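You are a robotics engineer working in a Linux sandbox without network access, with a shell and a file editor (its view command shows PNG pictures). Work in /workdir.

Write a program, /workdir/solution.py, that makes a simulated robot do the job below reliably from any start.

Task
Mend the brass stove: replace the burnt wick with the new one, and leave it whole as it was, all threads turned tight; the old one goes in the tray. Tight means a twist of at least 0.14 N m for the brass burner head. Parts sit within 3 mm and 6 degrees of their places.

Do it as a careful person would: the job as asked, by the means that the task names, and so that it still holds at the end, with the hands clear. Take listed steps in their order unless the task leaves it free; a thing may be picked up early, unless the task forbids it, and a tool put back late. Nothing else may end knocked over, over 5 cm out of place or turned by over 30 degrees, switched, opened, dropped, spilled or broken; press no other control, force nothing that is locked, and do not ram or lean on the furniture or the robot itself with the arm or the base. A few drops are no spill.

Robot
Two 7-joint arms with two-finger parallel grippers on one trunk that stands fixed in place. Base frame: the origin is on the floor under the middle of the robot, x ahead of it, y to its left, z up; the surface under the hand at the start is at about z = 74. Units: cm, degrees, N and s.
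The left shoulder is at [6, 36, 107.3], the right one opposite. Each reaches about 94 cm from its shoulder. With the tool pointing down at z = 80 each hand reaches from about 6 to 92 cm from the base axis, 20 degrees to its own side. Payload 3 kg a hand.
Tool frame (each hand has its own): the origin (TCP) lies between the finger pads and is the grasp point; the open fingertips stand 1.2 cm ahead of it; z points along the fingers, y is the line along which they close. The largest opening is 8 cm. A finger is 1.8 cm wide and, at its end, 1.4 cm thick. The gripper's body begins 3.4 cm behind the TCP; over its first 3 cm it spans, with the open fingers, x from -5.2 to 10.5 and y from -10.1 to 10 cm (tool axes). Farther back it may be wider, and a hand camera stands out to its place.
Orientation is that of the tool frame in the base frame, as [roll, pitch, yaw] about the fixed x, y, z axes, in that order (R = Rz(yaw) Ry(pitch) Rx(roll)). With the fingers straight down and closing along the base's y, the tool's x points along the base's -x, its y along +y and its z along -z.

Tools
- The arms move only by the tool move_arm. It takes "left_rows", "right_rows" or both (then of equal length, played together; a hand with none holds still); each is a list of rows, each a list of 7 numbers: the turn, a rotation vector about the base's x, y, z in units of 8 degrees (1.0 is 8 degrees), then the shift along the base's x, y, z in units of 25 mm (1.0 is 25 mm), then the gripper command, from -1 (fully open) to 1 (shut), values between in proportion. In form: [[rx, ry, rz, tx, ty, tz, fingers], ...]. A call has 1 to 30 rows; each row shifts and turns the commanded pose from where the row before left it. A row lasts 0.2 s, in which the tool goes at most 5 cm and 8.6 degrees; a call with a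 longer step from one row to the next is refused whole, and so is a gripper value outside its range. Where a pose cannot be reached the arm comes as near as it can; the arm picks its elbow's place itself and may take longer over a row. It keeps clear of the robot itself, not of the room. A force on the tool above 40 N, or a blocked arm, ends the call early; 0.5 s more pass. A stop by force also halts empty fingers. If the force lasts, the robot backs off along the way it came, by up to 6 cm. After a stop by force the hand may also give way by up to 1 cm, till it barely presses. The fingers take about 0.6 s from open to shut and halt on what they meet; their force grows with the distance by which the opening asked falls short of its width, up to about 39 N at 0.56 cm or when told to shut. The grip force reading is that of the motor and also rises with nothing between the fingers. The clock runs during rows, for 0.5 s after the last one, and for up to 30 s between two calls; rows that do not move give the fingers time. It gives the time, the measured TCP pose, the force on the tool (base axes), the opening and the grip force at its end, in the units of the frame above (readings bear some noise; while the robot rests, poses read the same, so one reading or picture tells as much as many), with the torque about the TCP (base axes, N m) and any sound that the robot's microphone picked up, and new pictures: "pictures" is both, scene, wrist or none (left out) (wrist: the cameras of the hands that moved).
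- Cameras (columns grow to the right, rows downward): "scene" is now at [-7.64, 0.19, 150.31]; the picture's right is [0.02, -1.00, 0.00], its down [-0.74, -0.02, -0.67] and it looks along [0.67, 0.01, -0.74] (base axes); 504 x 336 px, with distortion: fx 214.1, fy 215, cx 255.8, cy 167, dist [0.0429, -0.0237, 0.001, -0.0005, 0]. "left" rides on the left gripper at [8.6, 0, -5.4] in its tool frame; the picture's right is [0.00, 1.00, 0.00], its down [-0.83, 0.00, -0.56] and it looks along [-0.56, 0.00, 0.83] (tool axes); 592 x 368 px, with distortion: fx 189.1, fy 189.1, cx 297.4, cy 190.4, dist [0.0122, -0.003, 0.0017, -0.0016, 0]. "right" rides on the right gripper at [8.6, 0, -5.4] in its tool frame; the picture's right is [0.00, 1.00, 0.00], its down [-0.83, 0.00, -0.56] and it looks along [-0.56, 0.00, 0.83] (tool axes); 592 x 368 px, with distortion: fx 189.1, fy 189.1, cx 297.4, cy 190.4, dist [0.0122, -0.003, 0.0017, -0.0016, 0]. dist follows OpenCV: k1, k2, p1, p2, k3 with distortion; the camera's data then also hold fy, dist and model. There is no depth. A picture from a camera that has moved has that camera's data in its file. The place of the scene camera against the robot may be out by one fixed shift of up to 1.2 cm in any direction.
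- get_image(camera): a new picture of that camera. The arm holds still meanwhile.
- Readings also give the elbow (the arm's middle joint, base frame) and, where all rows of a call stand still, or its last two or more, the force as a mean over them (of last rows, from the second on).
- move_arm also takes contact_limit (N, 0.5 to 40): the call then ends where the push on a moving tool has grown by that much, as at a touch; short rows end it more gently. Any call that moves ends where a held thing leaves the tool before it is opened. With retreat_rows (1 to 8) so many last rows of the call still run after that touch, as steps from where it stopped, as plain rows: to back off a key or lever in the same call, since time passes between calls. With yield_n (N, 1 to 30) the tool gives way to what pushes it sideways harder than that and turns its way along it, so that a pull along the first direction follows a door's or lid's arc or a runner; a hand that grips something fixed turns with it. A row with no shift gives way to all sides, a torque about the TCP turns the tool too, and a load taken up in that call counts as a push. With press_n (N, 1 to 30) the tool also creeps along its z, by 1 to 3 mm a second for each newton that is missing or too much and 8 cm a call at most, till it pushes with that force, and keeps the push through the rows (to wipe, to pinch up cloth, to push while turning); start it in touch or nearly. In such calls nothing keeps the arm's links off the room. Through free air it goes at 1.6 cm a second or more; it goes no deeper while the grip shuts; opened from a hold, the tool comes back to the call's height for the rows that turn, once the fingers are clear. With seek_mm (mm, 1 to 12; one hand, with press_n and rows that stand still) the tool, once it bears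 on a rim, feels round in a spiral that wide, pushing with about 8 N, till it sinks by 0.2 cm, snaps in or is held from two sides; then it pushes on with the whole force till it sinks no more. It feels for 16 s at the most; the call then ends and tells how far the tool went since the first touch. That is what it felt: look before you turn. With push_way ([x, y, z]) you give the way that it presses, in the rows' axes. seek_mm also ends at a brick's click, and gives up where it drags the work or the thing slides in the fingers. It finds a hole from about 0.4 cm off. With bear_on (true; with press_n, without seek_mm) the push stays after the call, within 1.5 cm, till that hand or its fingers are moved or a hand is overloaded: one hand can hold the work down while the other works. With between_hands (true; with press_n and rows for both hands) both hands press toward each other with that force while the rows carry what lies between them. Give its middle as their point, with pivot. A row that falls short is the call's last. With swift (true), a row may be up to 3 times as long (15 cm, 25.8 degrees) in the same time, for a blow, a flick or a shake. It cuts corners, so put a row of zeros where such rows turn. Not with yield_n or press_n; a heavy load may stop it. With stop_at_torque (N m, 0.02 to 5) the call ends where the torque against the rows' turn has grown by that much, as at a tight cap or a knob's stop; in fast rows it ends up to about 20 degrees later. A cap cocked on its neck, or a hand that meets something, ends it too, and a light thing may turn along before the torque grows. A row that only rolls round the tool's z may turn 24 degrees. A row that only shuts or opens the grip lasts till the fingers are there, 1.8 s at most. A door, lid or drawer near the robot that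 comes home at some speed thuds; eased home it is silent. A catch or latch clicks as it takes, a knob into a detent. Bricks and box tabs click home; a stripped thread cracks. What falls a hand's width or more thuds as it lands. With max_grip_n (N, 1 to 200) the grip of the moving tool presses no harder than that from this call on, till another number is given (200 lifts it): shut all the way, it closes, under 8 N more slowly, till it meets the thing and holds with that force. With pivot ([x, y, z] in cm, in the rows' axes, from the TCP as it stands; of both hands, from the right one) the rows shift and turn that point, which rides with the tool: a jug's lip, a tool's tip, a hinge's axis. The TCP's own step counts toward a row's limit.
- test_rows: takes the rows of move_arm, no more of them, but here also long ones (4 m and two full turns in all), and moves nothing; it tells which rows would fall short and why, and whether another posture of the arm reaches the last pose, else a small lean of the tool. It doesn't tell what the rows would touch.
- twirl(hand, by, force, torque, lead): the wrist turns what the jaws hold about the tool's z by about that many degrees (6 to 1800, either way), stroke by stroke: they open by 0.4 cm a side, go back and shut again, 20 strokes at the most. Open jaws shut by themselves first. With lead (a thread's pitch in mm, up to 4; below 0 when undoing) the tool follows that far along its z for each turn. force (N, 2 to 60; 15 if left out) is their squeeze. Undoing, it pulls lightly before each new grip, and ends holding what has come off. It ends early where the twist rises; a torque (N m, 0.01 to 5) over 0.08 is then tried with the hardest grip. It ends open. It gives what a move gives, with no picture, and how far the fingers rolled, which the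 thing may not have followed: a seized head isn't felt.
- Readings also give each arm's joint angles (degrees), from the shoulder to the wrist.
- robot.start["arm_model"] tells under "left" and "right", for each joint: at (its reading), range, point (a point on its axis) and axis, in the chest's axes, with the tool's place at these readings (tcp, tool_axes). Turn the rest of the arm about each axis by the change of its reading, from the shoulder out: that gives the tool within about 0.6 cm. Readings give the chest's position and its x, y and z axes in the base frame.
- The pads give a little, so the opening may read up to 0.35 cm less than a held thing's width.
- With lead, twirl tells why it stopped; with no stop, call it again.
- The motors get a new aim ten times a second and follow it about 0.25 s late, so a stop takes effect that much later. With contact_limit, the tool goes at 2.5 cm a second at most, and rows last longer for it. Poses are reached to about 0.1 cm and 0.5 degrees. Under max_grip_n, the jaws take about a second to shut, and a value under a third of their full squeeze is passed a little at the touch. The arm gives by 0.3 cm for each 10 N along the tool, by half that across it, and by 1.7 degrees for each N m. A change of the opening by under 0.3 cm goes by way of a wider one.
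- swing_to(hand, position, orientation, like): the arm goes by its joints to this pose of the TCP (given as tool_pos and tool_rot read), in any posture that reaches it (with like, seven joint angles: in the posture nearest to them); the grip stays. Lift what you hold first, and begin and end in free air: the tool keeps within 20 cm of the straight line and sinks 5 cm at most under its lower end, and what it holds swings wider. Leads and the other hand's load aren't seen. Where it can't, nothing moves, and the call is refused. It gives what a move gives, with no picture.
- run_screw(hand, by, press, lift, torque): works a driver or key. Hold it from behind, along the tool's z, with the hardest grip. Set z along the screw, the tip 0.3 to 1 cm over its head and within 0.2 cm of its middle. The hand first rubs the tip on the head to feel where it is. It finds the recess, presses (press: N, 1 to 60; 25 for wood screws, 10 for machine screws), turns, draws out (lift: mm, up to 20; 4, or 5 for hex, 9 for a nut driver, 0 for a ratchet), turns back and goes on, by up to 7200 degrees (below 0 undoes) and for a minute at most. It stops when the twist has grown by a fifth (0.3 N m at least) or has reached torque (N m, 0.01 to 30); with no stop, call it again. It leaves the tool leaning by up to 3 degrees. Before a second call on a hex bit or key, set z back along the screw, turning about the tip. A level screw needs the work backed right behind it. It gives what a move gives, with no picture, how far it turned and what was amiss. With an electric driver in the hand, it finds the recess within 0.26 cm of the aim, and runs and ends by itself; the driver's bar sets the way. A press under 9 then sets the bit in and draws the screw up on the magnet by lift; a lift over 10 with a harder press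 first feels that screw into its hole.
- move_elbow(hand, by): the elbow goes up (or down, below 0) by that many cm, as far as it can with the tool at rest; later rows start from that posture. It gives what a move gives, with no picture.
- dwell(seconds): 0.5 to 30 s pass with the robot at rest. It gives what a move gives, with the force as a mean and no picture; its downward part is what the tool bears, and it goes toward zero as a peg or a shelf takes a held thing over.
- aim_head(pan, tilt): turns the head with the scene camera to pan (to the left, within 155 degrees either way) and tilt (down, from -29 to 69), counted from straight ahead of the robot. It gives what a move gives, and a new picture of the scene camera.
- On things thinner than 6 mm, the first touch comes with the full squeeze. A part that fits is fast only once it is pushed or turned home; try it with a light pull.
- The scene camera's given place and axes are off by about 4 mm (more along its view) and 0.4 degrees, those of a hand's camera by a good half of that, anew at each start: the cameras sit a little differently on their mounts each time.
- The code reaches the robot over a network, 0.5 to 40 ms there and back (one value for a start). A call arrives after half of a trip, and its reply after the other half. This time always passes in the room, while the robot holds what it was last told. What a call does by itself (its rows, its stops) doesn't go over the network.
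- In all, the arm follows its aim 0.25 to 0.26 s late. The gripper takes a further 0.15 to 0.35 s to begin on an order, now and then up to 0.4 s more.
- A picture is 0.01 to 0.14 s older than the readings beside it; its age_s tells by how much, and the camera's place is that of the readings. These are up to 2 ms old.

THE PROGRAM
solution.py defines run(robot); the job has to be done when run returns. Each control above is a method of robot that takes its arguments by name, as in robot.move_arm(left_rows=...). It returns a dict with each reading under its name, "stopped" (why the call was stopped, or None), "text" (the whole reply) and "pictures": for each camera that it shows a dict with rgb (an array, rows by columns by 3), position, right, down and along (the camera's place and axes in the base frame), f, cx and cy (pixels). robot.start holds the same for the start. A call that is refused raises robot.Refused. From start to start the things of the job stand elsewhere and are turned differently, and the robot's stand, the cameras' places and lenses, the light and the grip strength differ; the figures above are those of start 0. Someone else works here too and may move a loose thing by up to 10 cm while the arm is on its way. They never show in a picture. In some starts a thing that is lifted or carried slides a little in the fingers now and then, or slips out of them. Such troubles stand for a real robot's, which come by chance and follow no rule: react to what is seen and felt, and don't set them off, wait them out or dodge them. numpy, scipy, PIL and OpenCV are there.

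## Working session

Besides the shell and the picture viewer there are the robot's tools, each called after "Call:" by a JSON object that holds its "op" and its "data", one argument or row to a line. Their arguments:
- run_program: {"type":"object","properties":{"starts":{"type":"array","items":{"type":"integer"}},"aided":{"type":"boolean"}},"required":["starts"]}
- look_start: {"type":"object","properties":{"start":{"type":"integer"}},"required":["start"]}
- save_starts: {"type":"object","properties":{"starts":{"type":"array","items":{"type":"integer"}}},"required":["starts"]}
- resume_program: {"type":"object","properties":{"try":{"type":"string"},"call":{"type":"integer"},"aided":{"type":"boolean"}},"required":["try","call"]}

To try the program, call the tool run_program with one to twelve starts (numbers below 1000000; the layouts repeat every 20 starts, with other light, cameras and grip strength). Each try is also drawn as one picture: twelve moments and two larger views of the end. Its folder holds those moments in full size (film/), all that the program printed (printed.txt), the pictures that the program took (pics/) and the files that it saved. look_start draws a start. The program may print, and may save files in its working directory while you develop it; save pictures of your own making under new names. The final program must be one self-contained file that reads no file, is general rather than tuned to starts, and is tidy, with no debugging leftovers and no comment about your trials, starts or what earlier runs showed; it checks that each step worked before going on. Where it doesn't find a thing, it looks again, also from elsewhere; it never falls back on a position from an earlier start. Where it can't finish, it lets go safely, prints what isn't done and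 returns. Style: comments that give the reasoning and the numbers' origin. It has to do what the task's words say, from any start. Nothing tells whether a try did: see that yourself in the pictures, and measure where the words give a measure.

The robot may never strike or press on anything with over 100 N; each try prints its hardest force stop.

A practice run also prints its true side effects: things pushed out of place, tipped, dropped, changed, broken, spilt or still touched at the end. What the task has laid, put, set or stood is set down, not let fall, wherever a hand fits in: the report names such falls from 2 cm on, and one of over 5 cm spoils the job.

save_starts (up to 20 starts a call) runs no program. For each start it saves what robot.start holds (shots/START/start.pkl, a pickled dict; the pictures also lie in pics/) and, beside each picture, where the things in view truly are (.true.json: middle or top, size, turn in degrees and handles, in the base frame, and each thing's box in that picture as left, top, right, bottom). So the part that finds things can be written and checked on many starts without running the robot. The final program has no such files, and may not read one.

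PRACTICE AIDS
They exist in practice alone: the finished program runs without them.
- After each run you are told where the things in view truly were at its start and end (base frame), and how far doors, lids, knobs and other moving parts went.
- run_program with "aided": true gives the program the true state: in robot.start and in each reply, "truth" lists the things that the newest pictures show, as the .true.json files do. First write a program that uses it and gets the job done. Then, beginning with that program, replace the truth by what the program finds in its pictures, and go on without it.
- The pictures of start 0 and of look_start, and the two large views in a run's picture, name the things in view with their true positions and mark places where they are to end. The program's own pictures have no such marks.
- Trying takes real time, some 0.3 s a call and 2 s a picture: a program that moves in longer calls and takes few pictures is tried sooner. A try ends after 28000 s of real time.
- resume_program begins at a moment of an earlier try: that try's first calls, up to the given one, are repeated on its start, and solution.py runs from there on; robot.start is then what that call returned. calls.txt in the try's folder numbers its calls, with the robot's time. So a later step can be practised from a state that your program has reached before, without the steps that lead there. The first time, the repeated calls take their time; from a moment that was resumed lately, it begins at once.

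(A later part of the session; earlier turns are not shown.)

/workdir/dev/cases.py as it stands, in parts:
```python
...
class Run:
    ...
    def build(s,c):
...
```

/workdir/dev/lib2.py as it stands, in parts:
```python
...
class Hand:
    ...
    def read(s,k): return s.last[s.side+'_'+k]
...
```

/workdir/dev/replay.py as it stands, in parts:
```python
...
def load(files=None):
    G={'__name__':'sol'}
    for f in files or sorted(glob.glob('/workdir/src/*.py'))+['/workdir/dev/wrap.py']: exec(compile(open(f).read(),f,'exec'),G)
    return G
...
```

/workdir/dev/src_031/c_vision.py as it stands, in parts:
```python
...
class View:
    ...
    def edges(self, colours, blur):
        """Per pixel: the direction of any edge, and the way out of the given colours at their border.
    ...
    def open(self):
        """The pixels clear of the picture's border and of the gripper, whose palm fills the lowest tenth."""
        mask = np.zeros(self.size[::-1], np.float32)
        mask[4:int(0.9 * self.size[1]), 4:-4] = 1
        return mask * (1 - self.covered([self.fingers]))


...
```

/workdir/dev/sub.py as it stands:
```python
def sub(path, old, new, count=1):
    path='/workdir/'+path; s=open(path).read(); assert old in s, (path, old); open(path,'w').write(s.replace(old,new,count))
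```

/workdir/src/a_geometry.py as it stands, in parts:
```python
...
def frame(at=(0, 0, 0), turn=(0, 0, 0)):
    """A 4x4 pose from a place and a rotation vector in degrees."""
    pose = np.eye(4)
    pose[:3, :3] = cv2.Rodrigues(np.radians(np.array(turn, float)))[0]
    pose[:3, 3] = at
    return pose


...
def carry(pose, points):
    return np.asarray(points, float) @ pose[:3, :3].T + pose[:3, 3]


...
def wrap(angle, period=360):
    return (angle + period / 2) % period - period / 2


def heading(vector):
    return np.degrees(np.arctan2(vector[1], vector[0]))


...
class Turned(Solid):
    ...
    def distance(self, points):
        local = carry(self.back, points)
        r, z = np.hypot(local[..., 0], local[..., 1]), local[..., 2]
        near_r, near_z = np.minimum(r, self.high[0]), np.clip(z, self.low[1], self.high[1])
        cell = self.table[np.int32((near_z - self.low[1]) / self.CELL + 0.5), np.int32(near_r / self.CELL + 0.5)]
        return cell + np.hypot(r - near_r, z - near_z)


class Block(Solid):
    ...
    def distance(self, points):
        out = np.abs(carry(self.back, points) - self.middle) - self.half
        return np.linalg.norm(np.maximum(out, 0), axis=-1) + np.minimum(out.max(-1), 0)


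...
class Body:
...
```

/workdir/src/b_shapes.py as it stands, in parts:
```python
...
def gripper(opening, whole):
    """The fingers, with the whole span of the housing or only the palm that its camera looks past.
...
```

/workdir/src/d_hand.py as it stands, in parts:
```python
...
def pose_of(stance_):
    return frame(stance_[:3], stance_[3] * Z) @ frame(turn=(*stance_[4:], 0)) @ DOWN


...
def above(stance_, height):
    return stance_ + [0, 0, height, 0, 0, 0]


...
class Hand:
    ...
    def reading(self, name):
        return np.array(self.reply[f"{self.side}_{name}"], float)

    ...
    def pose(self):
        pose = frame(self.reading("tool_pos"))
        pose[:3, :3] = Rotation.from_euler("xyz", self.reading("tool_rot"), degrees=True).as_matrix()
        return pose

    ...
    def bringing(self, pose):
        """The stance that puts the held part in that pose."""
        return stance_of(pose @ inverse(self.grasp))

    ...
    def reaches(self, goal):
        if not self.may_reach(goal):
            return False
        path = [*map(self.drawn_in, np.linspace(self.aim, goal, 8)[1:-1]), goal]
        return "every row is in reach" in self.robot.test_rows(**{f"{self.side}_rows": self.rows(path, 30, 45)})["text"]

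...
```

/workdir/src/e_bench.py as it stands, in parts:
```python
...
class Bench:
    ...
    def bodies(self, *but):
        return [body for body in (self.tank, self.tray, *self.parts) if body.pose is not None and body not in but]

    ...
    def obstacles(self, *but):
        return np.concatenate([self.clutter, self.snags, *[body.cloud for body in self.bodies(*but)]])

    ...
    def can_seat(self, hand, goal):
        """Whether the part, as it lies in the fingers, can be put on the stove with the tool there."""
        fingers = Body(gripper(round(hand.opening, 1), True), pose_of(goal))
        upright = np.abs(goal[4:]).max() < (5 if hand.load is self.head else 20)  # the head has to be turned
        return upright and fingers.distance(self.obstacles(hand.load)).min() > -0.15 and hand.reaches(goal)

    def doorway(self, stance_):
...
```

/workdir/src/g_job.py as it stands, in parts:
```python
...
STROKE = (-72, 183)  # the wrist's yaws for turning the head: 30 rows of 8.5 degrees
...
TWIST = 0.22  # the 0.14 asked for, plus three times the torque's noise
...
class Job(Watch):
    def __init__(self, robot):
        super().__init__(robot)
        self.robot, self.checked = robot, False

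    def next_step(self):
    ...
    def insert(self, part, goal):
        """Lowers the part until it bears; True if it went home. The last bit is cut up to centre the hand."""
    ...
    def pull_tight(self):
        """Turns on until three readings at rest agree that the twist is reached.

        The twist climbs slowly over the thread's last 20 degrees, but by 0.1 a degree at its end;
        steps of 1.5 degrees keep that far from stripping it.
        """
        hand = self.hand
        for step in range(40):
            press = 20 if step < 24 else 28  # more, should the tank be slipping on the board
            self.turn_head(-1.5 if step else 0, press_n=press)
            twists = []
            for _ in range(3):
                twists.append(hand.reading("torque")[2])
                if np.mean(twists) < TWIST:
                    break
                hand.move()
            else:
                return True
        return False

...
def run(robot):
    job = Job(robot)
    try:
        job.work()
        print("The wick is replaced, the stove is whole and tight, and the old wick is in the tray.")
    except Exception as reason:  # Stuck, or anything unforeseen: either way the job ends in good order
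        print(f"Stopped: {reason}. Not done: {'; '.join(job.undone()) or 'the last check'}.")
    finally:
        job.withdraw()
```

Call:
{"op": "run_program", "data": {
  "starts": [203,204,205,206,207,208,209,210,211,212]
}}

```text
start 203: the program ran to its end; ended at 952 s after 429 calls; force stops 0; side effects: none; picture: runs/033_start203/film.png
truly, at the start (base frame, cm): new wick middle [66.4, -18.1, 75.8], turned -152.0 degrees; drilled outer cap middle [65.5, -7.0, 87.9], turned -90.0 degrees; three legged pot rest middle [65.6, -7.0, 84.6], turned -90.0 degrees; brass burner head middle [65.5, -7.0, 86.2], turned -90.0 degrees; burnt wick middle [65.5, -7.0, 82.6], turned -90.0 degrees; scrap tray top [64.1, 20.1, 74.4], turned -107.0 degrees; tray middle [64.1, 20.1, 75.3], turned -107.0 degrees; brass stove tank middle [64.7, -7.0, 80.1], turned -90.0 degrees; brass stove project board middle [64.5, -9.0, 75.0], turned -90.0 degrees
truly, at the end (base frame, cm): new wick middle [66.2, -6.8, 82.6], turned -11.0 degrees; drilled outer cap middle [66.2, -6.7, 87.9], turned 160.0 degrees; three legged pot rest middle [66.3, -6.7, 84.6], turned -82.0 degrees; brass burner head middle [66.2, -6.7, 86.2], turned -13.0 degrees; burnt wick middle [64.0, 20.1, 75.0], turned -103.0 degrees; scrap tray top [64.1, 20.1, 74.4], turned -107.0 degrees
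Trying to take off the outer cap: it slipped out of the fingers
Trying to put on the burner head: the burner head is not where it was
Trying to put on the outer cap: the outer cap is not where it was
Trying to put on the outer cap: the fingers closed to 1.3 cm where 2.8 was expected
The wick is replaced, the stove is whole and tight, and the old wick is in the tray.

start 204: the program ran to its end; ended at 724 s after 332 calls; force stops 0; side effects: none; picture: runs/033_start204/film.png
truly, at the start (base frame, cm): new wick middle [47.0, -32.5, 75.2], turned 13.0 degrees; drilled outer cap middle [55.5, -12.0, 87.9], turned -90.0 degrees; three legged pot rest middle [55.6, -12.0, 84.6], turned -90.0 degrees; brass burner head middle [55.5, -12.0, 86.2], turned -90.0 degrees; burnt wick middle [55.5, -12.0, 82.6], turned -90.0 degrees; scrap tray top [51.3, 14.4, 74.4], turned -66.0 degrees; tray middle [51.3, 14.4, 75.3], turned -66.0 degrees; red lead middle [73.4, 11.0, 74.3]; grey lead middle [73.4, 25.0, 74.2]; brass stove leaflet middle [86.2, -40.7, 87.3], turned -99.0 degrees; brass stove tank middle [54.7, -12.0, 80.1], turned -90.0 degrees; brass stove project board middle [54.5, -14.0, 75.0], turned -90.0 degrees; red plug middle [85.2, 14.0, 74.6], turned -90.0 degrees
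truly, at the end (base frame, cm): new wick middle [55.7, -11.8, 82.6], turned 106.0 degrees; drilled outer cap middle [55.7, -11.8, 87.9], turned -90.0 degrees; three legged pot rest middle [55.9, -11.8, 84.6], turned -85.0 degrees; brass burner head middle [55.8, -11.8, 86.2], turned -16.0 degrees; burnt wick middle [51.2, 14.3, 75.0], turned -62.0 degrees; scrap tray top [51.3, 14.4, 74.4], turned -66.0 degrees
Trying to put on the pot rest: the pot rest is not where it was
The wick is replaced, the stove is whole and tight, and the old wick is in the tray.

start 205: the program ran to its end; ended at 660 s after 305 calls; force stops 0; side effects: none; picture: runs/033_start205/film.png
truly, at the start (base frame, cm): new wick middle [68.2, -42.3, 74.6], turned -85.0 degrees; drilled outer cap middle [70.5, -17.0, 87.9], turned -90.0 degrees; three legged pot rest middle [70.6, -17.0, 84.6], turned -90.0 degrees; brass burner head middle [70.5, -17.0, 86.2], turned -90.0 degrees; burnt wick middle [70.5, -17.0, 82.6], turned -90.0 degrees; scrap tray top [63.3, 10.4, 74.4], turned -73.0 degrees; brass stove tank middle [69.7, -17.0, 80.1], turned -90.0 degrees; brass stove project board middle [69.5, -19.0, 75.0], turned -90.0 degrees
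truly, at the end (base frame, cm): new wick middle [71.6, -16.2, 82.6], turned -84.0 degrees; drilled outer cap middle [71.5, -16.3, 87.9], turned -90.0 degrees; three legged pot rest middle [71.6, -16.3, 84.6], turned -87.0 degrees; brass burner head middle [71.5, -16.3, 86.2], turned -17.0 degrees; burnt wick middle [63.1, 10.3, 75.0], turned -71.0 degrees; scrap tray top [63.3, 10.4, 74.4], turned -73.0 degrees
The wick is replaced, the stove is whole and tight, and the old wick is in the tray.

start 206: the program ran to its end; ended at 693 s after 337 calls; force stops 0; side effects: none; picture: runs/033_start206/film.png
truly, at the start (base frame, cm): new wick middle [51.2, -14.9, 75.8], turned -81.0 degrees; drilled outer cap middle [60.5, -2.0, 87.9], turned -90.0 degrees; three legged pot rest middle [60.6, -2.0, 84.6], turned -90.0 degrees; brass burner head middle [60.5, -2.0, 86.2], turned -90.0 degrees; burnt wick middle [60.5, -2.0, 82.6], turned -90.0 degrees; scrap tray top [58.5, 22.1, 74.4], turned -75.0 degrees; tray middle [58.5, 22.1, 75.3], turned -75.0 degrees; brass stove tank middle [59.7, -2.0, 80.1], turned -90.0 degrees
truly, at the end (base frame, cm): new wick middle [61.6, -1.5, 82.6], turned -96.0 degrees; drilled outer cap middle [61.4, -1.5, 87.9], turned -90.0 degrees; three legged pot rest middle [61.6, -1.5, 84.6], turned -86.0 degrees; brass burner head middle [61.5, -1.5, 86.2], turned -13.0 degrees; burnt wick middle [58.4, 22.1, 75.0], turned -72.0 degrees; scrap tray top [58.5, 22.1, 74.4], turned -75.0 degrees
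Trying to put on the outer cap: it is not seen to sit in its place
The wick is replaced, the stove is whole and tight, and the old wick is in the tray.

start 207: the program ran to its end; ended at 670 s after 312 calls; force stops 0; side effects: none; picture: runs/033_start207/film.png
truly, at the start (base frame, cm): new wick middle [43.7, -23.6, 74.6], turned 24.0 degrees; drilled outer cap middle [50.5, 3.0, 87.9], turned -90.0 degrees; three legged pot rest middle [50.6, 3.0, 84.6], turned -90.0 degrees; brass burner head middle [50.5, 3.0, 86.2], turned -90.0 degrees; burnt wick middle [50.5, 3.0, 82.6], turned -90.0 degrees; scrap tray top [44.5, 27.0, 74.4], turned -91.0 degrees; brass stove leaflet middle [82.7, -24.1, 87.3], turned -103.0 degrees; red lead middle [68.4, 26.0, 74.3]; grey lead middle [68.4, 40.0, 74.2]; tray middle [44.5, 27.0, 75.3], turned -91.0 degrees; brass stove tank middle [49.7, 3.0, 80.1], turned -90.0 degrees; red plug middle [80.2, 29.0, 74.6], turned -90.0 degrees; red plug middle [80.2, 23.0, 74.6], turned -90.0 degrees; grey plug middle [80.1, 37.0, 74.5], turned -90.0 degrees; brass stove project board middle [49.5, 1.0, 75.0], turned -90.0 degrees
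truly, at the end (base frame, cm): new wick middle [51.0, 3.8, 82.6], turned 27.0 degrees; drilled outer cap middle [51.0, 3.8, 87.9], turned -90.0 degrees; three legged pot rest middle [51.1, 3.8, 84.6], turned -83.0 degrees; brass burner head middle [51.0, 3.8, 86.2], turned -14.0 degrees; burnt wick middle [44.4, 27.0, 75.0], turned -87.0 degrees; scrap tray top [44.6, 27.0, 74.4], turned -91.0 degrees; tray middle [44.6, 27.0, 75.3], turned -91.0 degrees
Trying to put on the outer cap: it is not seen to sit in its place
The wick is replaced, the stove is whole and tight, and the old wick is in the tray.

start 208: the program ran to its end; ended at 656 s after 291 calls; force stops 0; side effects: none; picture: runs/033_start208/film.png
truly, at the start (base frame, cm): new wick middle [46.3, -27.0, 74.6], turned -125.0 degrees; drilled outer cap middle [60.5, -12.0, 87.9], turned -90.0 degrees; three legged pot rest middle [60.6, -12.0, 84.6], turned -90.0 degrees; brass burner head middle [60.5, -12.0, 86.2], turned -90.0 degrees; burnt wick middle [60.5, -12.0, 82.6], turned -90.0 degrees; scrap tray top [58.4, 16.1, 74.4], turned -120.0 degrees; tray middle [58.4, 16.1, 75.3], turned -120.0 degrees; red lead middle [78.4, 11.0, 74.3]; grey lead middle [78.4, 25.0, 74.2]; brass stove tank middle [59.7, -12.0, 80.1], turned -90.0 degrees; brass stove project board middle [59.5, -14.0, 75.0], turned -90.0 degrees
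truly, at the end (base frame, cm): new wick middle [60.5, -11.9, 82.6], turned -122.0 degrees; drilled outer cap middle [60.6, -11.8, 87.9], turned -90.0 degrees; three legged pot rest middle [60.7, -11.8, 84.6], turned -83.0 degrees; brass burner head middle [60.6, -11.8, 86.2], turned 0.0 degrees; burnt wick middle [58.3, 16.0, 75.0], turned -118.0 degrees; scrap tray top [58.4, 16.1, 74.4], turned -120.0 degrees
The wick is replaced, the stove is whole and tight, and the old wick is in the tray.

start 209: the program ran to its end; ended at 695 s after 323 calls; force stops 0; side effects: none; picture: runs/033_start209/film.png
truly, at the start (base frame, cm): new wick middle [51.2, -22.6, 74.6], turned -21.0 degrees; drilled outer cap middle [65.5, -2.0, 87.9], turned -90.0 degrees; three legged pot rest middle [65.6, -2.0, 84.6], turned -90.0 degrees; brass burner head middle [65.5, -2.0, 86.2], turned -90.0 degrees; burnt wick middle [65.5, -2.0, 82.6], turned -90.0 degrees; scrap tray top [63.5, 23.3, 74.4], turned -90.0 degrees; tray middle [63.5, 23.3, 75.3], turned -90.0 degrees; brass stove tank middle [64.7, -2.0, 80.1], turned -90.0 degrees; brass stove project board middle [64.5, -4.0, 75.0], turned -90.0 degrees; red lead middle [83.4, 21.0, 74.3]; grey lead middle [83.4, 35.0, 74.2]
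truly, at the end (base frame, cm): new wick middle [66.2, -1.6, 82.6], turned -20.0 degrees; drilled outer cap middle [66.2, -1.6, 87.9], turned -89.0 degrees; three legged pot rest middle [66.3, -1.6, 84.6], turned -86.0 degrees; brass burner head middle [66.3, -1.6, 86.2], turned -15.0 degrees; burnt wick middle [63.2, 23.4, 75.0], turned -87.0 degrees; scrap tray top [63.5, 23.3, 74.4], turned -90.0 degrees
The wick is replaced, the stove is whole and tight, and the old wick is in the tray.

start 210: the program ran to its end; ended at 848 s after 443 calls; force stops 0; side effects: none; picture: runs/033_start210/film.png
truly, at the start (base frame, cm): new wick middle [64.0, -21.7, 75.8], turned 99.0 degrees; drilled outer cap middle [65.5, -7.0, 87.9], turned -90.0 degrees; three legged pot rest middle [65.6, -7.0, 84.6], turned -90.0 degrees; brass burner head middle [65.5, -7.0, 86.2], turned -90.0 degrees; burnt wick middle [65.5, -7.0, 82.6], turned -90.0 degrees; scrap tray top [60.4, 18.6, 74.4], turned -73.0 degrees; tray middle [60.4, 18.6, 75.3], turned -73.0 degrees; brass stove tank middle [64.7, -7.0, 80.1], turned -90.0 degrees; brass stove project board middle [64.5, -9.0, 75.0], turned -90.0 degrees
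truly, at the end (base frame, cm): new wick middle [66.2, -6.5, 82.6], turned 12.0 degrees; drilled outer cap middle [66.2, -6.6, 87.9], turned -90.0 degrees; three legged pot rest middle [66.2, -6.5, 84.6], turned -91.0 degrees; brass burner head middle [66.1, -6.6, 86.2], turned -20.0 degrees; burnt wick middle [60.2, 18.7, 75.0], turned -49.0 degrees; scrap tray top [60.4, 18.6, 74.4], turned -73.0 degrees
Trying to put on the new wick: the new wick is not where it was
Trying to put on the new wick: it does not go into its place
The wick is replaced, the stove is whole and tight, and the old wick is in the tray.

start 211: the program ran to its end; ended at 904 s after 409 calls; force stops 0; side effects: none; picture: runs/033_start211/film.png
truly, at the start (base frame, cm): new wick middle [58.2, -25.8, 75.8], turned 82.0 degrees; drilled outer cap middle [55.5, -12.0, 87.9], turned -90.0 degrees; three legged pot rest middle [55.6, -12.0, 84.6], turned -90.0 degrees; brass burner head middle [55.5, -12.0, 86.2], turned -90.0 degrees; burnt wick middle [55.5, -12.0, 82.6], turned -90.0 degrees; scrap tray top [54.2, 15.6, 74.4], turned -82.0 degrees; tray middle [54.2, 15.6, 75.3], turned -82.0 degrees; red lead middle [73.4, 11.0, 74.3]; brass stove tank middle [54.7, -12.0, 80.1], turned -90.0 degrees; grey lead middle [73.4, 25.0, 74.2]; brass stove project board middle [54.5, -14.0, 75.0], turned -90.0 degrees; red plug middle [85.2, 8.0, 74.6], turned -90.0 degrees; brass stove leaflet middle [89.8, -26.7, 87.3], turned -85.0 degrees; red plug middle [85.2, 14.0, 74.6], turned -90.0 degrees
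truly, at the end (base frame, cm): new wick middle [56.0, -12.1, 82.6], turned 24.0 degrees; drilled outer cap middle [55.9, -12.0, 87.9], turned -12.0 degrees; three legged pot rest middle [56.1, -12.0, 84.6], turned -86.0 degrees; brass burner head middle [56.0, -12.0, 86.2], turned 32.0 degrees; burnt wick middle [54.1, 15.7, 75.0], turned -80.0 degrees; scrap tray top [54.3, 15.6, 74.4], turned -82.0 degrees
Trying to take off the outer cap: it slipped out of the fingers
Trying to put on the burner head: the burner head is not where it was
Trying to put on the outer cap: it is not seen to sit in its place
The wick is replaced, the stove is whole and tight, and the old wick is in the tray.

start 212: the program ran to its end; ended at 722 s after 343 calls; force stops 0; side effects: none; picture: runs/033_start212/film.png
truly, at the start (base frame, cm): new wick middle [46.3, -27.5, 74.6], turned -71.0 degrees; drilled outer cap middle [60.5, -12.0, 87.9], turned -90.0 degrees; three legged pot rest middle [60.6, -12.0, 84.6], turned -90.0 degrees; brass burner head middle [60.5, -12.0, 86.2], turned -90.0 degrees; burnt wick middle [60.5, -12.0, 82.6], turned -90.0 degrees; scrap tray top [58.1, 15.2, 74.4], turned -104.0 degrees; tray middle [58.1, 15.2, 75.3], turned -104.0 degrees; brass stove tank middle [59.7, -12.0, 80.1], turned -90.0 degrees; brass stove project board middle [59.5, -14.0, 75.0], turned -90.0 degrees; red lead middle [78.4, 11.0, 74.3]; grey lead middle [78.4, 25.0, 74.2]
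truly, at the end (base frame, cm): new wick middle [61.0, -11.4, 82.6], turned -70.0 degrees; drilled outer cap middle [60.9, -11.5, 87.9], turned -90.0 degrees; three legged pot rest middle [61.0, -11.5, 84.6], turned -85.0 degrees; brass burner head middle [60.9, -11.4, 86.2], turned -13.0 degrees; burnt wick middle [57.9, 15.2, 75.0], turned -99.0 degrees; scrap tray top [58.1, 15.2, 74.4], turned -104.0 degrees
Trying to put on the inner cap: the inner cap is not where it was
The wick is replaced, the stove is whole and tight, and the old wick is in the tray.
```

```bash
cd /workdir && ls runs/033_start210 runs/033_start210/pics | head -30; sed -n 1,3p runs/033_start210/calls.txt | cut -c1-400; cat dev/calls.py
```

```text
runs/033_start210:
calls.txt
film
film.png
pics
printed.txt
solution.py

runs/033_start210/pics:
000_left.json
000_left.png
000_right.json
000_right.png
000_scene.json
000_scene.png
003_right.json
003_right.png
007_right.json
007_right.png
009_right.json
009_right.png
012_right.json
012_right.png
014_right.json
014_right.png
017_right.json
017_right.png
019_right.json
019_right.png
022_right.json
1 3.0 s move_arm
2 3.1 s test_rows
3 5.6 s move_arm
import sys,pickle,numpy as np
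np.set_printoptions(precision=2, suppress=True, linewidth=220)
L=pickle.load(open(f'/workdir/runs/{sys.argv[1]}/log.pkl','rb'))
for i in range(int(sys.argv[2]),int(sys.argv[3])+1):
    n,k,r=L[i]; s='left' if 'left_rows' in k else 'right'; rows=np.array(k.get(s+'_rows',[[0]*7]))
    o={a:b for a,b in k.items() if not a.endswith('rows')}
    if isinstance(r,str): print(i,n,'REFUSED',r[:200]); continue
    if n=='test_rows': print(i,n,rows[:,3:6].sum(0)*2.5,r['text'][:int(sys.argv[4]) if len(sys.argv)>4 else 60]); continue
    print(i,s[0],len(rows),'rows',rows[:,3:6].sum(0)*2.5,'g%.2f'%rows[-1,6],o,'->',r[s+'_tool_pos'],r[s+'_tool_rot'],'F',r[s+'_wrist_force'],'op',r[s+'_opening'],(r['stopped'] or '')[:90])
```

View /workdir/runs/033_start210/film.png

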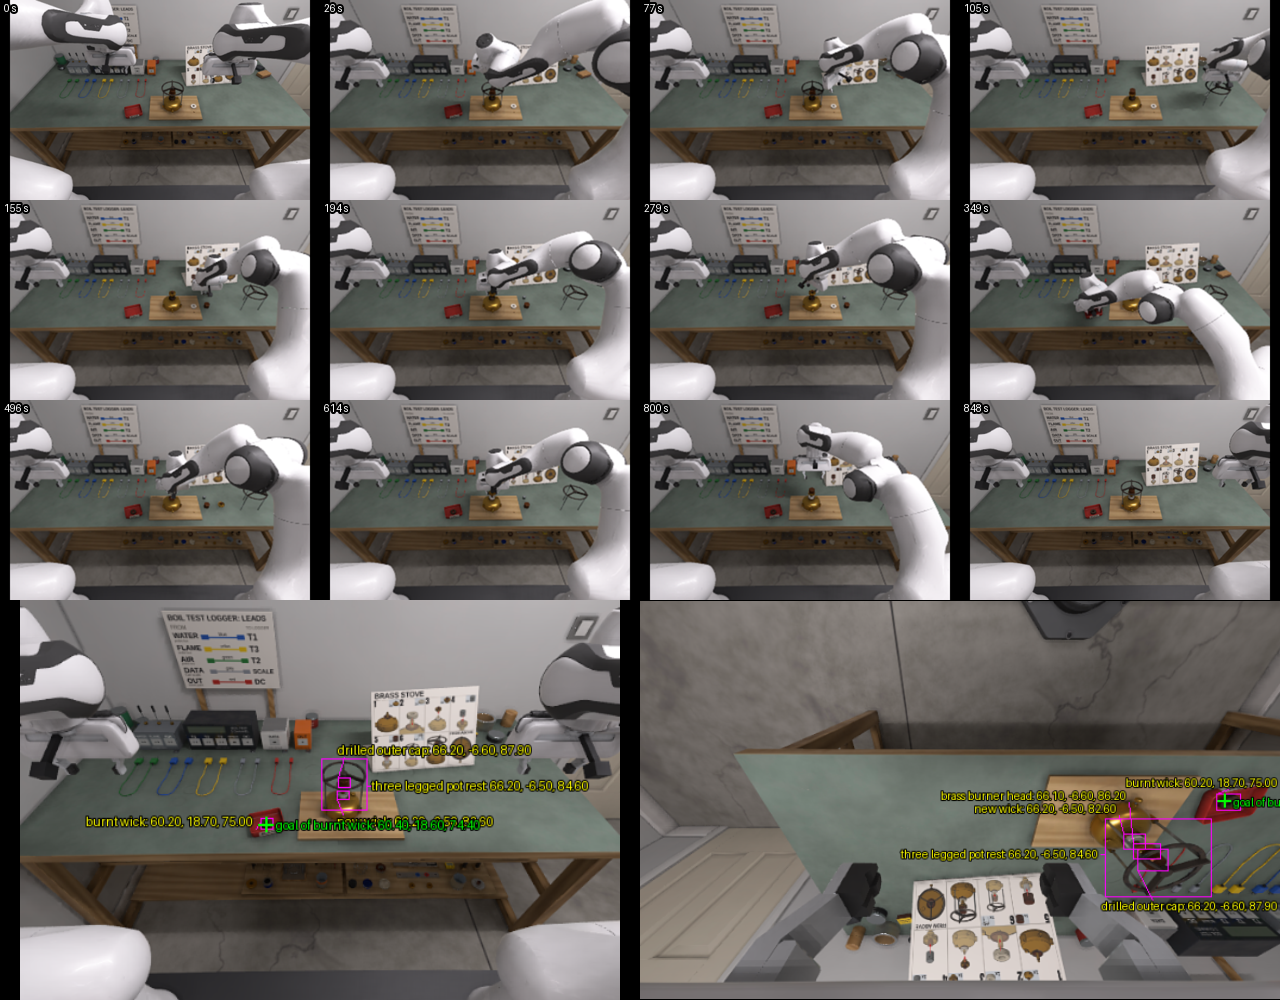

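```bash
cd /workdir && grep -n "outer cap" runs/032_start74/trace.txt | tail -9 | cut -c1-220; echo; grep -h -A4 "insert outer cap True" runs/0{25,26,27,29,30,31,32}*/trace.txt | grep "sight outer cap" | cut -c1-120 | awk '{print $5,$6,$7,$8,$9,$10,$11,$12,$13,$14,$15,$16,$17,$18}' | head -60; ls runs/033_start210/pics | grep png | tr '\n' ' '
```

```text
18:#69 t170 take_off ======== outer cap [2.28, 2.26, 1.97] 2.4s
142:#319 t714 sight outer cap [ 67.66 -35.95  75.41] ERR [-0.04  0.05  0.01] tilt 0.0/0 [1.92] 0.1s
143:#323 t720 grip outer cap at [ 67.78 -36.1   75.92 179.7    0.1   -0.  ] F[0.2 0.2 0.2] T[ 0.02 -0.02  0.01] op 3.71 [1.92] 0.2s
144:#326 t728 sight_load outer cap in hand [-0.12  0.    0.01] [-0. -0. -0.] ERR [ 0.04 -0.   -0.03] tilt 0.1/0 [1.78, 1.78] 0.5s
146:#334 t738 insert outer cap True miss [-0.09 -0.06  0.   -0.36 -0.1  -0.1 ] F[-0.8  0.1  0. ] [] 0.0s
148:#338 t744 sight outer cap [ 55.9  -11.43  87.75] ERR [ 0.1   0.07 -0.15] tilt 6.2/0 [1.81] 0.5s
149:#338 t744 put_on ['outer cap'] RAISED Mishap it is not seen to sit in its place [1.18, 1.21, 1.81]
150:#344 t758 recognise outer cap near [ 55.89 -11.39  87.81] True (array([ 55.81, -11.47,  87.83]), 1, 'ERR [ 0.01  0.03 -0.07] tilt 0.7/0') [1.87, 0.0] 6.8s
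151:#344 t758 search ======== outer cap [1.87, 0.0] 7.1s

cap [51.24 3.64 87.79] ERR [-0.06 0.04 -0.11] tilt 0.3/0 [1.93] 0.5s  
cap [66.07 -1.61 87.73] ERR [ 0.07 0.09 -0.17] tilt 4.8/0 [1.71] 0.4s 
cap [66.05 -6.05 87.82] ERR [ 0.05 -0.05 -0.08] tilt 0.8/0 [1.92] 0.5s 
cap [ 56.53 -11.12 87.83] ERR [ 0.03 -0.02 -0.07] tilt 0.5/0 [1.79] 0.5s
cap [ 61.26 -12. 87.84] ERR [-0.04 0. -0.06] tilt 0.5/0 [1.91] 0.5s 
cap [ 71.13 -16.81 87.81] ERR [ 0.03 -0.01 -0.09] tilt 0.4/0 [1.85] 0.5s
cap [61.32 3.72 87.83] ERR [ 0.02 0.02 -0.07] tilt 0.7/0 [1.91] 0.5s 
cap [ 55.74 -11.69 87.83] ERR [ 0.04 0.01 -0.07] tilt 0.4/0 [1.95] 0.4s
cap [55.75 -6.33 87.87] ERR [ 0.05 -0.03 -0.03] tilt 0.2/0 [1.91] 0.5s 
cap [60.89 -1.74 87.78] ERR [-0.01 0.06 -0.12] tilt 0.9/0 [1.88] 0.6s  
cap [56.11 -6.29 87.81] ERR [ 0.01 0.01 -0.09] tilt 0.5/0 [1.89] 0.4s 
cap [56.12 -6.52 87.85] ERR [ 0.02 -0.02 -0.05] tilt 0.5/0 [1.95] 0.5s 
cap [65.83 -1.1 87.76] ERR [ 0.13 -0. -0.14] tilt 1.2/0 [1.75] 0.3s 
cap [ 61.11 -11.31 87.88] ERR [ 0.01 -0.01 -0.02] tilt 0.9/0 [1.89] 0.5s
cap [ 55.72 -11.14 87.79] ERR [ 0.02 0.06 -0.11] tilt 0.7/0 [1.87] 0.5s
cap [66.41 -1.58 87.85] ERR [ 0.01 0.02 -0.05] tilt 0.4/0 [1.96] 0.5s 
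cap [66.04 -6.05 87.86] ERR [ 0.04 -0.05 -0.04] tilt 0.9/0 [1.9] 0.5s 
cap [ 56.57 -11.71 87.72] ERR [ 0.17 0.09 -0.18] tilt 5.6/0 [1.73] 0.5s
cap [61.14 -1.71 87.81] ERR [ 0.04 -0.01 -0.09] tilt 1.1/0 [1.77] 0.5s 
cap [50.98 3.76 87.79] ERR [-0.02 0.06 -0.11] tilt 0.5/0 [1.95] 0.3s  
cap [ 61.22 -11.65 87.82] ERR [ 0.02 -0.05 -0.08] tilt 0.8/0 [1.85] 0.4s
cap [65.98 -1.5 87.83] ERR [-0.02 0. -0.07] tilt 0.8/0 [1.94] 0.5s  
cap [66.35 -6.88 87.78] ERR [ 0.05 0.02 -0.12] tilt 0.8/0 [1.8] 0.4s 
cap [ 56. -12.19 87.85] ERR [ 0. 0.01 -0.05] tilt 0.1/0 [1.98] 0.4s
cap [ 61.66 -11.08 87.79] ERR [ 0.06 0.02 -0.11] tilt 2.9/0 [1.85] 0.5s
cap [ 55.83 -11.21 87.8 ] ERR [ 0.03 -0.01 -0.1 ] tilt 0.2/0
cap [55.99 -6.5 87.82] ERR [-0.01 -0. -0.08] tilt 0.6/0 [1.89] 0.5s  
cap [60.79 -1.3 87.86] ERR [-0.01 -0. -0.04] tilt 1.3/0 [1.81] 0.5s  
cap [55.86 -6.89 87.82] ERR [-0.04 0.01 -0.08] tilt 0.2/0 [1.88] 0.5s  
cap [ 61.08 -11.86 87.81] ERR [-0.02 0.04 -0.09] tilt 0.1/0 [1.89] 0.5s 
cap [66.06 -1.84 87.85] ERR [-0.04 -0.04 -0.05] tilt 1.0/0 [1.89] 0.5s  
cap [66.41 -6.65 87.78] ERR [ 0.01 -0.05 -0.12] tilt 0.6/0 [1.86] 0.5s 
cap [ 55.98 -11.44 87.85] ERR [-0.02 -0.04 -0.05] tilt 0.2/0 [1.93] 0.5s 
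cap [ 55.62 -11.43 87.85] ERR [ 0.02 -0.03 -0.05] tilt 0.8/0 [1.95] 0.4s
cap [ 71.54 -16.13 87.85] ERR [ 0.04 -0.03 -0.05] tilt 0.4/0 [1.95] 0.5s
cap [60.7 -1.72 87.85] ERR [ 0. -0.02 -0.05] tilt 0.4/0 [1.85] 0.5s 
cap [51.07 3.48 87.8 ] ERR [-0.03 -0.02 -0.1 ] tilt 1.0/0 [1.82] 0.5s
cap [ 61.2 -11.59 87.86] ERR [-0. 0.01 -0.04] tilt 1.3/0 [1.77] 0.4s 
cap [65.85 -1.45 87.83] ERR [ 0.15 0.05 -0.07] tilt 4.8/0 [1.8] 0.5s 
cap [66.67 -6.66 87.82] ERR [-0.03 0.04 -0.08] tilt 0.4/0 [1.83] 0.5s  
cap [ 55.93 -11.47 87.84] ERR [ 0.03 0.03 -0.06] tilt 1.2/0 [1.88] 0.5s
cap [ 61.29 -11.12 87.83] ERR [-0.01 -0.02 -0.07] tilt 1.4/0 [1.86] 0.5s 
cap [61.04 3.59 87.81] ERR [ 0.04 -0.01 -0.09] tilt 2.2/0 [1.88] 0.5s 
cap [ 55.9 -11.43 87.75] ERR [ 0.1 0.07 -0.15] tilt 6.2/0 [1.81] 0.5s
cap [55.69 -5.81 87.83] ERR [-0.01 -0.01 -0.07] tilt 0.3/0 [1.88] 0.4s  
cap [60.96 -1.61 87.82] ERR [ 0.06 -0.01 -0.08] tilt 1.3/0 [1.85] 0.5s 
000_left.png 000_right.png 000_scene.png 003_right.png 007_right.png 009_right.png 012_right.png 014_right.png 017_right.png 019_right.png 022_right.png 025_right.png 027_right.png 030_right.png 032_right.png 035_right.png 038_right.png 040_right.png 043_right.png 046_right.png 055_right.png 061_right.png 063_right.png 072_right.png 077_right.png 080_right.png 087_right.png 092_right.png 095_right.png 105_right.png 116_right.png 127_right.png 139_right.png 151_right.png 161_right.png 167_right.png 169_right.png 173_right.png 176_right.png 183_right.png 184_right.png 189_right.png 191_right.png 193_right.png 195_right.png 197_right.png 200_right.png 202_right.png 204_right.png 207_right.png 213_right.png 224_right.png 234_right.png 245_right.png 255_right.png 266_right.png 276_right.png 286_right.png 297_right.png 307_right.png 309_right.png 314_right.png 316_right.png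 322_right.png 329_right.png 331_right.png 334_right.png 341_right.png 351_right.png 366_right.png 375_right.png 384_right.png 392_right.png 400_right.png 428_right.png 435_right.png 442_right.png 444_right.png 446_right.png 453_right.png 461_right.png 463_right.png 465_right.png 467_right.png 469_right.png 472_right.png 478_right.png 485_right.png 487_right.png 489_right.png 491_right.png 
```

```bash
cd /workdir && cat > /tmp/pics.py <<'E'
import sys,cv2,glob,numpy as np,json
run=sys.argv[1]; ims=[]
for n in sys.argv[2:]:
    f=glob.glob('/workdir/runs/%s/pics/%03d_*.png'%(run,int(n)))[0]; im=cv2.imread(f)[90:330,176:416]; im=cv2.resize(im,None,fx=1.5,fy=1.5,interpolation=cv2.INTER_CUBIC)
    cv2.putText(im,n,(4,18),0,0.6,(0,255,255),2); ims.append(im); print(n,np.round(json.load(open(f[:-3]+'json'))['position'],2))
while len(ims)%4: ims.append(0*ims[0])
cv2.imwrite('/tmp/pic.png',np.vstack([np.hstack(ims[i:i+4]) for i in range(0,len(ims),4)]))
E
python /tmp/pics.py 033_start210 189 193 197 204 207 213 224 307 314 316 322 329
```

```text
189 [51.78 16.07 86.21]
193 [ 59.54 -19.1   91.53]
197 [ 67.22 -25.68  91.5 ]
204 [ 61.08 -18.56  88.85]
207 [ 68.93 -26.91  85.58]
213 [56.64 -6.76 91.99]
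224 [56.48 -6.83 91.99]
307 [56.   -6.87 91.91]
314 [ 47.74 -34.83  84.53]
316 [ 48.76 -34.97  85.65]
322 [56.74 -6.81 93.46]
329 [56.89 -6.97 93.73]
```

View /tmp/pic.png

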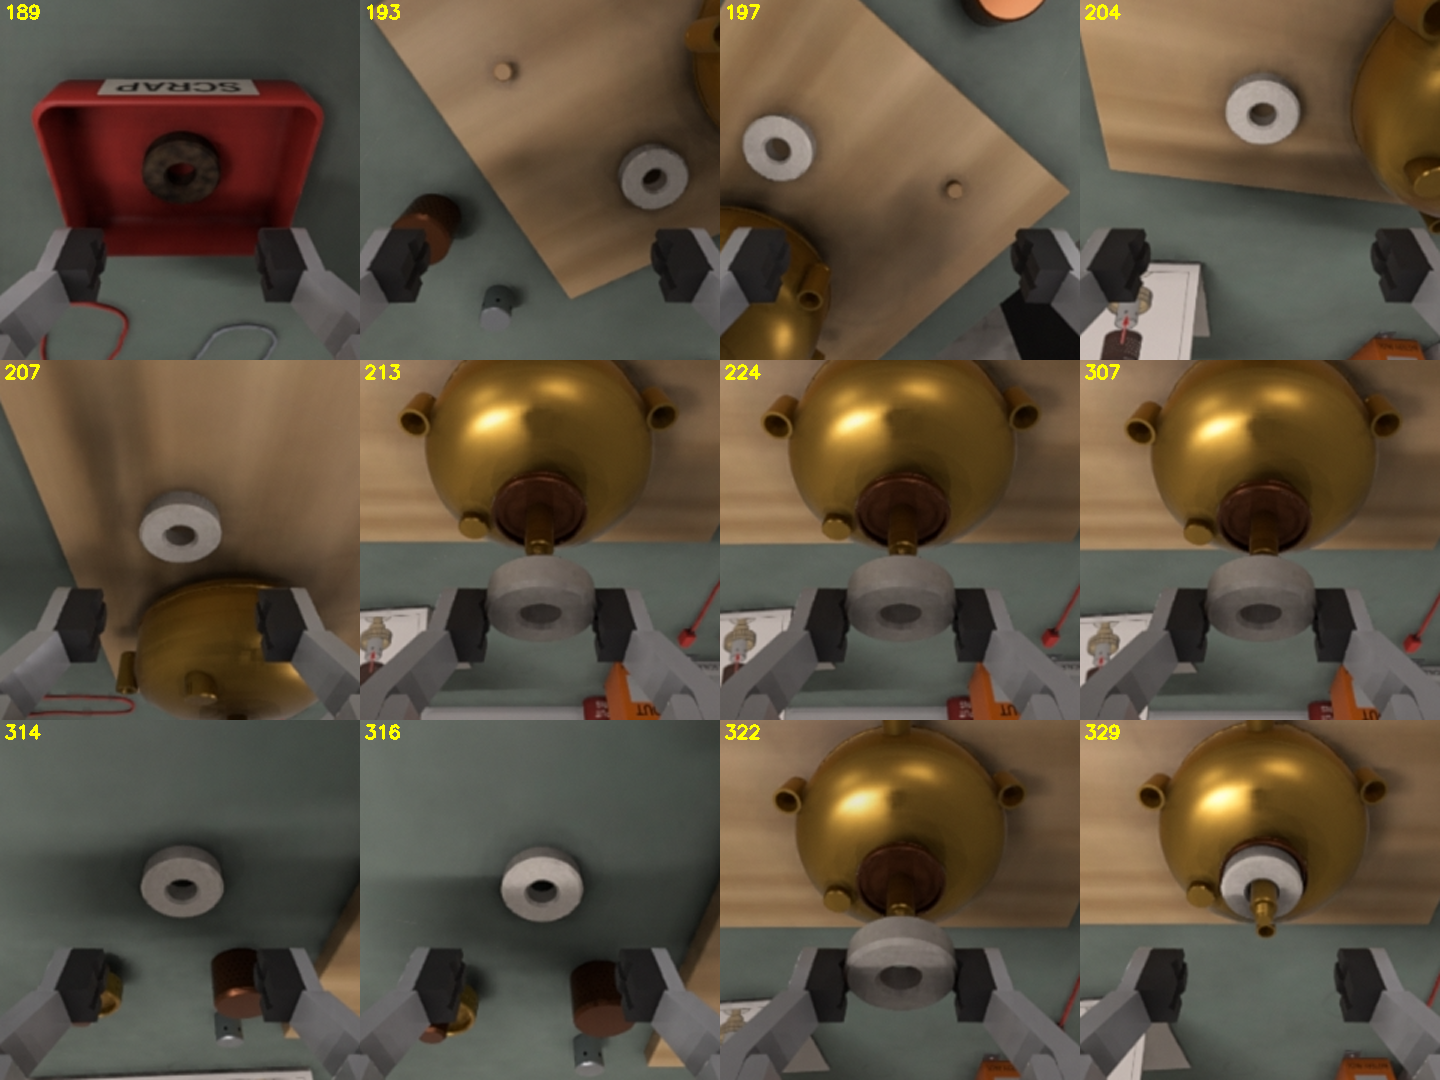

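```bash
cd /workdir && cat > /tmp/t2.py <<'E'
exec(open('/workdir/dev/cases.py').read())
import glob,os,re,collections
out=collections.defaultdict(list)
for d in sorted(glob.glob('/workdir/runs/02[5-9]*')+glob.glob('/workdir/runs/03[0-2]*')):
    if not os.path.exists(d+'/cases.pkl'): continue
    run=os.path.basename(d); cases=pickle.load(open(d+'/cases.pkl','rb')); log=pickle.load(open(d+'/log.pkl','rb'))
    for line in open(d+'/trace.txt'):
        m=re.match(r'#(\d+) t\d+ insert (.*) (True|False) miss \[(.*?)\]',line)
        if not m: continue
        n=int(m[1]); c=[c for c in cases if c['n']<n and c['name']=='sight_stove'][-1]
        R=Run.__new__(Run); R.log=log; R.start=log[0][2]; c=dict(c,args=[]); job,_=R.build(c); h=job.hand; b=job.bench
        h.reply=[l for l in log if not isinstance(l[2],str)][c['n']][2]
        if h.load is None: continue
        ty=heading(b.tank.pose[:3,0]); spin=(wrap(ty,120) if h.load is b.rest else STROKE[1] if h.load is b.head else 0)-ty
        goal=h.bringing(b.tank.pose@frame(turn=spin*Z)); obs=np.concatenate([carry(x.pose,x.shape.edges[:,0]) for x in b.bodies(h.load)]); cl=b.obstacles(h.load)
        f=lambda up,o: Body(gripper(round(h.opening,1),True),pose_of(above(goal,up))).distance(o).min()
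        out[m[2],m[3]].append((f(0,cl),f(0,obs),f(0.15,obs),np.abs(goal[4:]).max(),float(m[4].split()[2])))
for k,v in sorted(out.items()):
    v=np.array(v); print(k,len(v)); print(v[np.argsort(v[:,2])][:5])
E
OMP_NUM_THREADS=1 python /tmp/t2.py
```

```text
('burner head', 'False') 2
[[2.   1.84 1.89 0.71 0.59]
 [2.   1.84 1.89 0.71 0.6 ]]
('burner head', 'True') 51
[[1.82 1.76 1.81 0.3  0.4 ]
 [1.83 1.77 1.81 0.1  0.39]
 [1.83 1.77 1.82 0.   0.41]
 [1.84 1.78 1.82 0.4  0.4 ]
 [1.85 1.79 1.82 0.   0.38]]
('inner cap', 'False') 5
[[0.16 0.16 0.16 0.1  1.41]
 [0.17 0.17 0.17 0.1  1.38]
 [0.17 0.17 0.17 0.1  1.41]
 [0.21 0.21 0.29 0.1  0.52]
 [0.21 0.21 0.29 0.1  1.68]]
('inner cap', 'True') 46
[[ 0.04  0.04  0.04  0.2   0.02]
 [ 0.04  0.04  0.04  0.1  -0.01]
 [ 0.06  0.06  0.06  0.1   0.05]
 [ 0.06  0.06  0.06  0.1   0.  ]
 [ 0.08  0.08  0.08  0.3   0.02]]
('new wick', 'False') 1
[[0.14 0.14 0.29 0.   2.14]]
('new wick', 'True') 50
[[0.07 0.07 0.22 0.31 0.09]
 [0.09 0.09 0.24 0.18 0.08]
 [0.1  0.1  0.25 0.1  0.05]
 [0.12 0.12 0.27 0.2  0.03]
 [0.12 0.12 0.27 0.2  0.07]]
('outer cap', 'False') 9
[[-0.14 -0.26 -0.16  7.2   0.39]
 [-0.13 -0.26 -0.16  7.2   0.43]
 [-0.13 -0.26 -0.16  7.2   0.39]
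 [-0.13 -0.26 -0.16  7.2   0.39]
 [-0.13 -0.26 -0.16  7.2   0.52]]
('outer cap', 'True') 47
[[0.14 0.14 0.29 0.3  0.02]
 [0.15 0.15 0.3  0.1  0.03]
 [0.15 0.15 0.3  0.   0.04]
 [0.17 0.17 0.32 0.   0.03]
 [0.17 0.17 0.32 0.1  0.03]]
('pot rest', 'True') 46
[[0.47 0.33 0.48 0.17 0.09]
 [0.48 0.35 0.5  0.34 0.07]
 [0.49 0.35 0.5  0.1  0.02]
 [0.5  0.37 0.52 0.06 0.04]
 [0.51 0.37 0.52 0.05 0.07]]
```

```bash
cd /workdir && cp solution.py dev/good_033.py && cat > /tmp/e5.py <<'E'
import sys; sys.path.insert(0,'/workdir/dev')
from sub import sub
A,B,C,D,E,F,G=['src/'+n for n in 'a_geometry.py b_shapes.py c_vision.py d_hand.py e_bench.py f_watch.py g_job.py'.split()]
sub(E,'''        return upright and fingers.distance(self.obstacles(hand.load)).min() > -0.15 and hand.reaches(goal)
''','''        clear = fingers.distance(self.obstacles(hand.load)).min() > -0.04  # the error of the measures
        return upright and clear and hand.reaches(goal)
''')
sub(G,'''        self.robot, self.checked = robot, False
''','''        self.robot, self.checked, self.twist = robot, False, 0.0
''')
sub(G,'''                twists.append(hand.reading("torque")[2])
                if np.mean(twists) < TWIST:
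''','''                twists.append(hand.reading("torque")[2])
                self.twist = np.mean(twists)
                if self.twist < TWIST:
''')
sub(G,'''        print("The wick is replaced, the stove is whole and tight, and the old wick is in the tray.")
''','''        print(f"The stove is whole with its new wick, its head tight at {job.twist:.2f} N m; the old wick is in the tray.")
''')
sub(G,'''        print(f"The stove is whole with its new wick, its head tight at {job.twist:.2f} N m; the old wick is in the tray.")
''','''        print(f"The wick is replaced, the head is tight at {job.twist:.2f} N m, and the old wick is in the tray.")
''')
E
python /tmp/e5.py; ./mk.sh dev
```

```text
1946 solution.py
```

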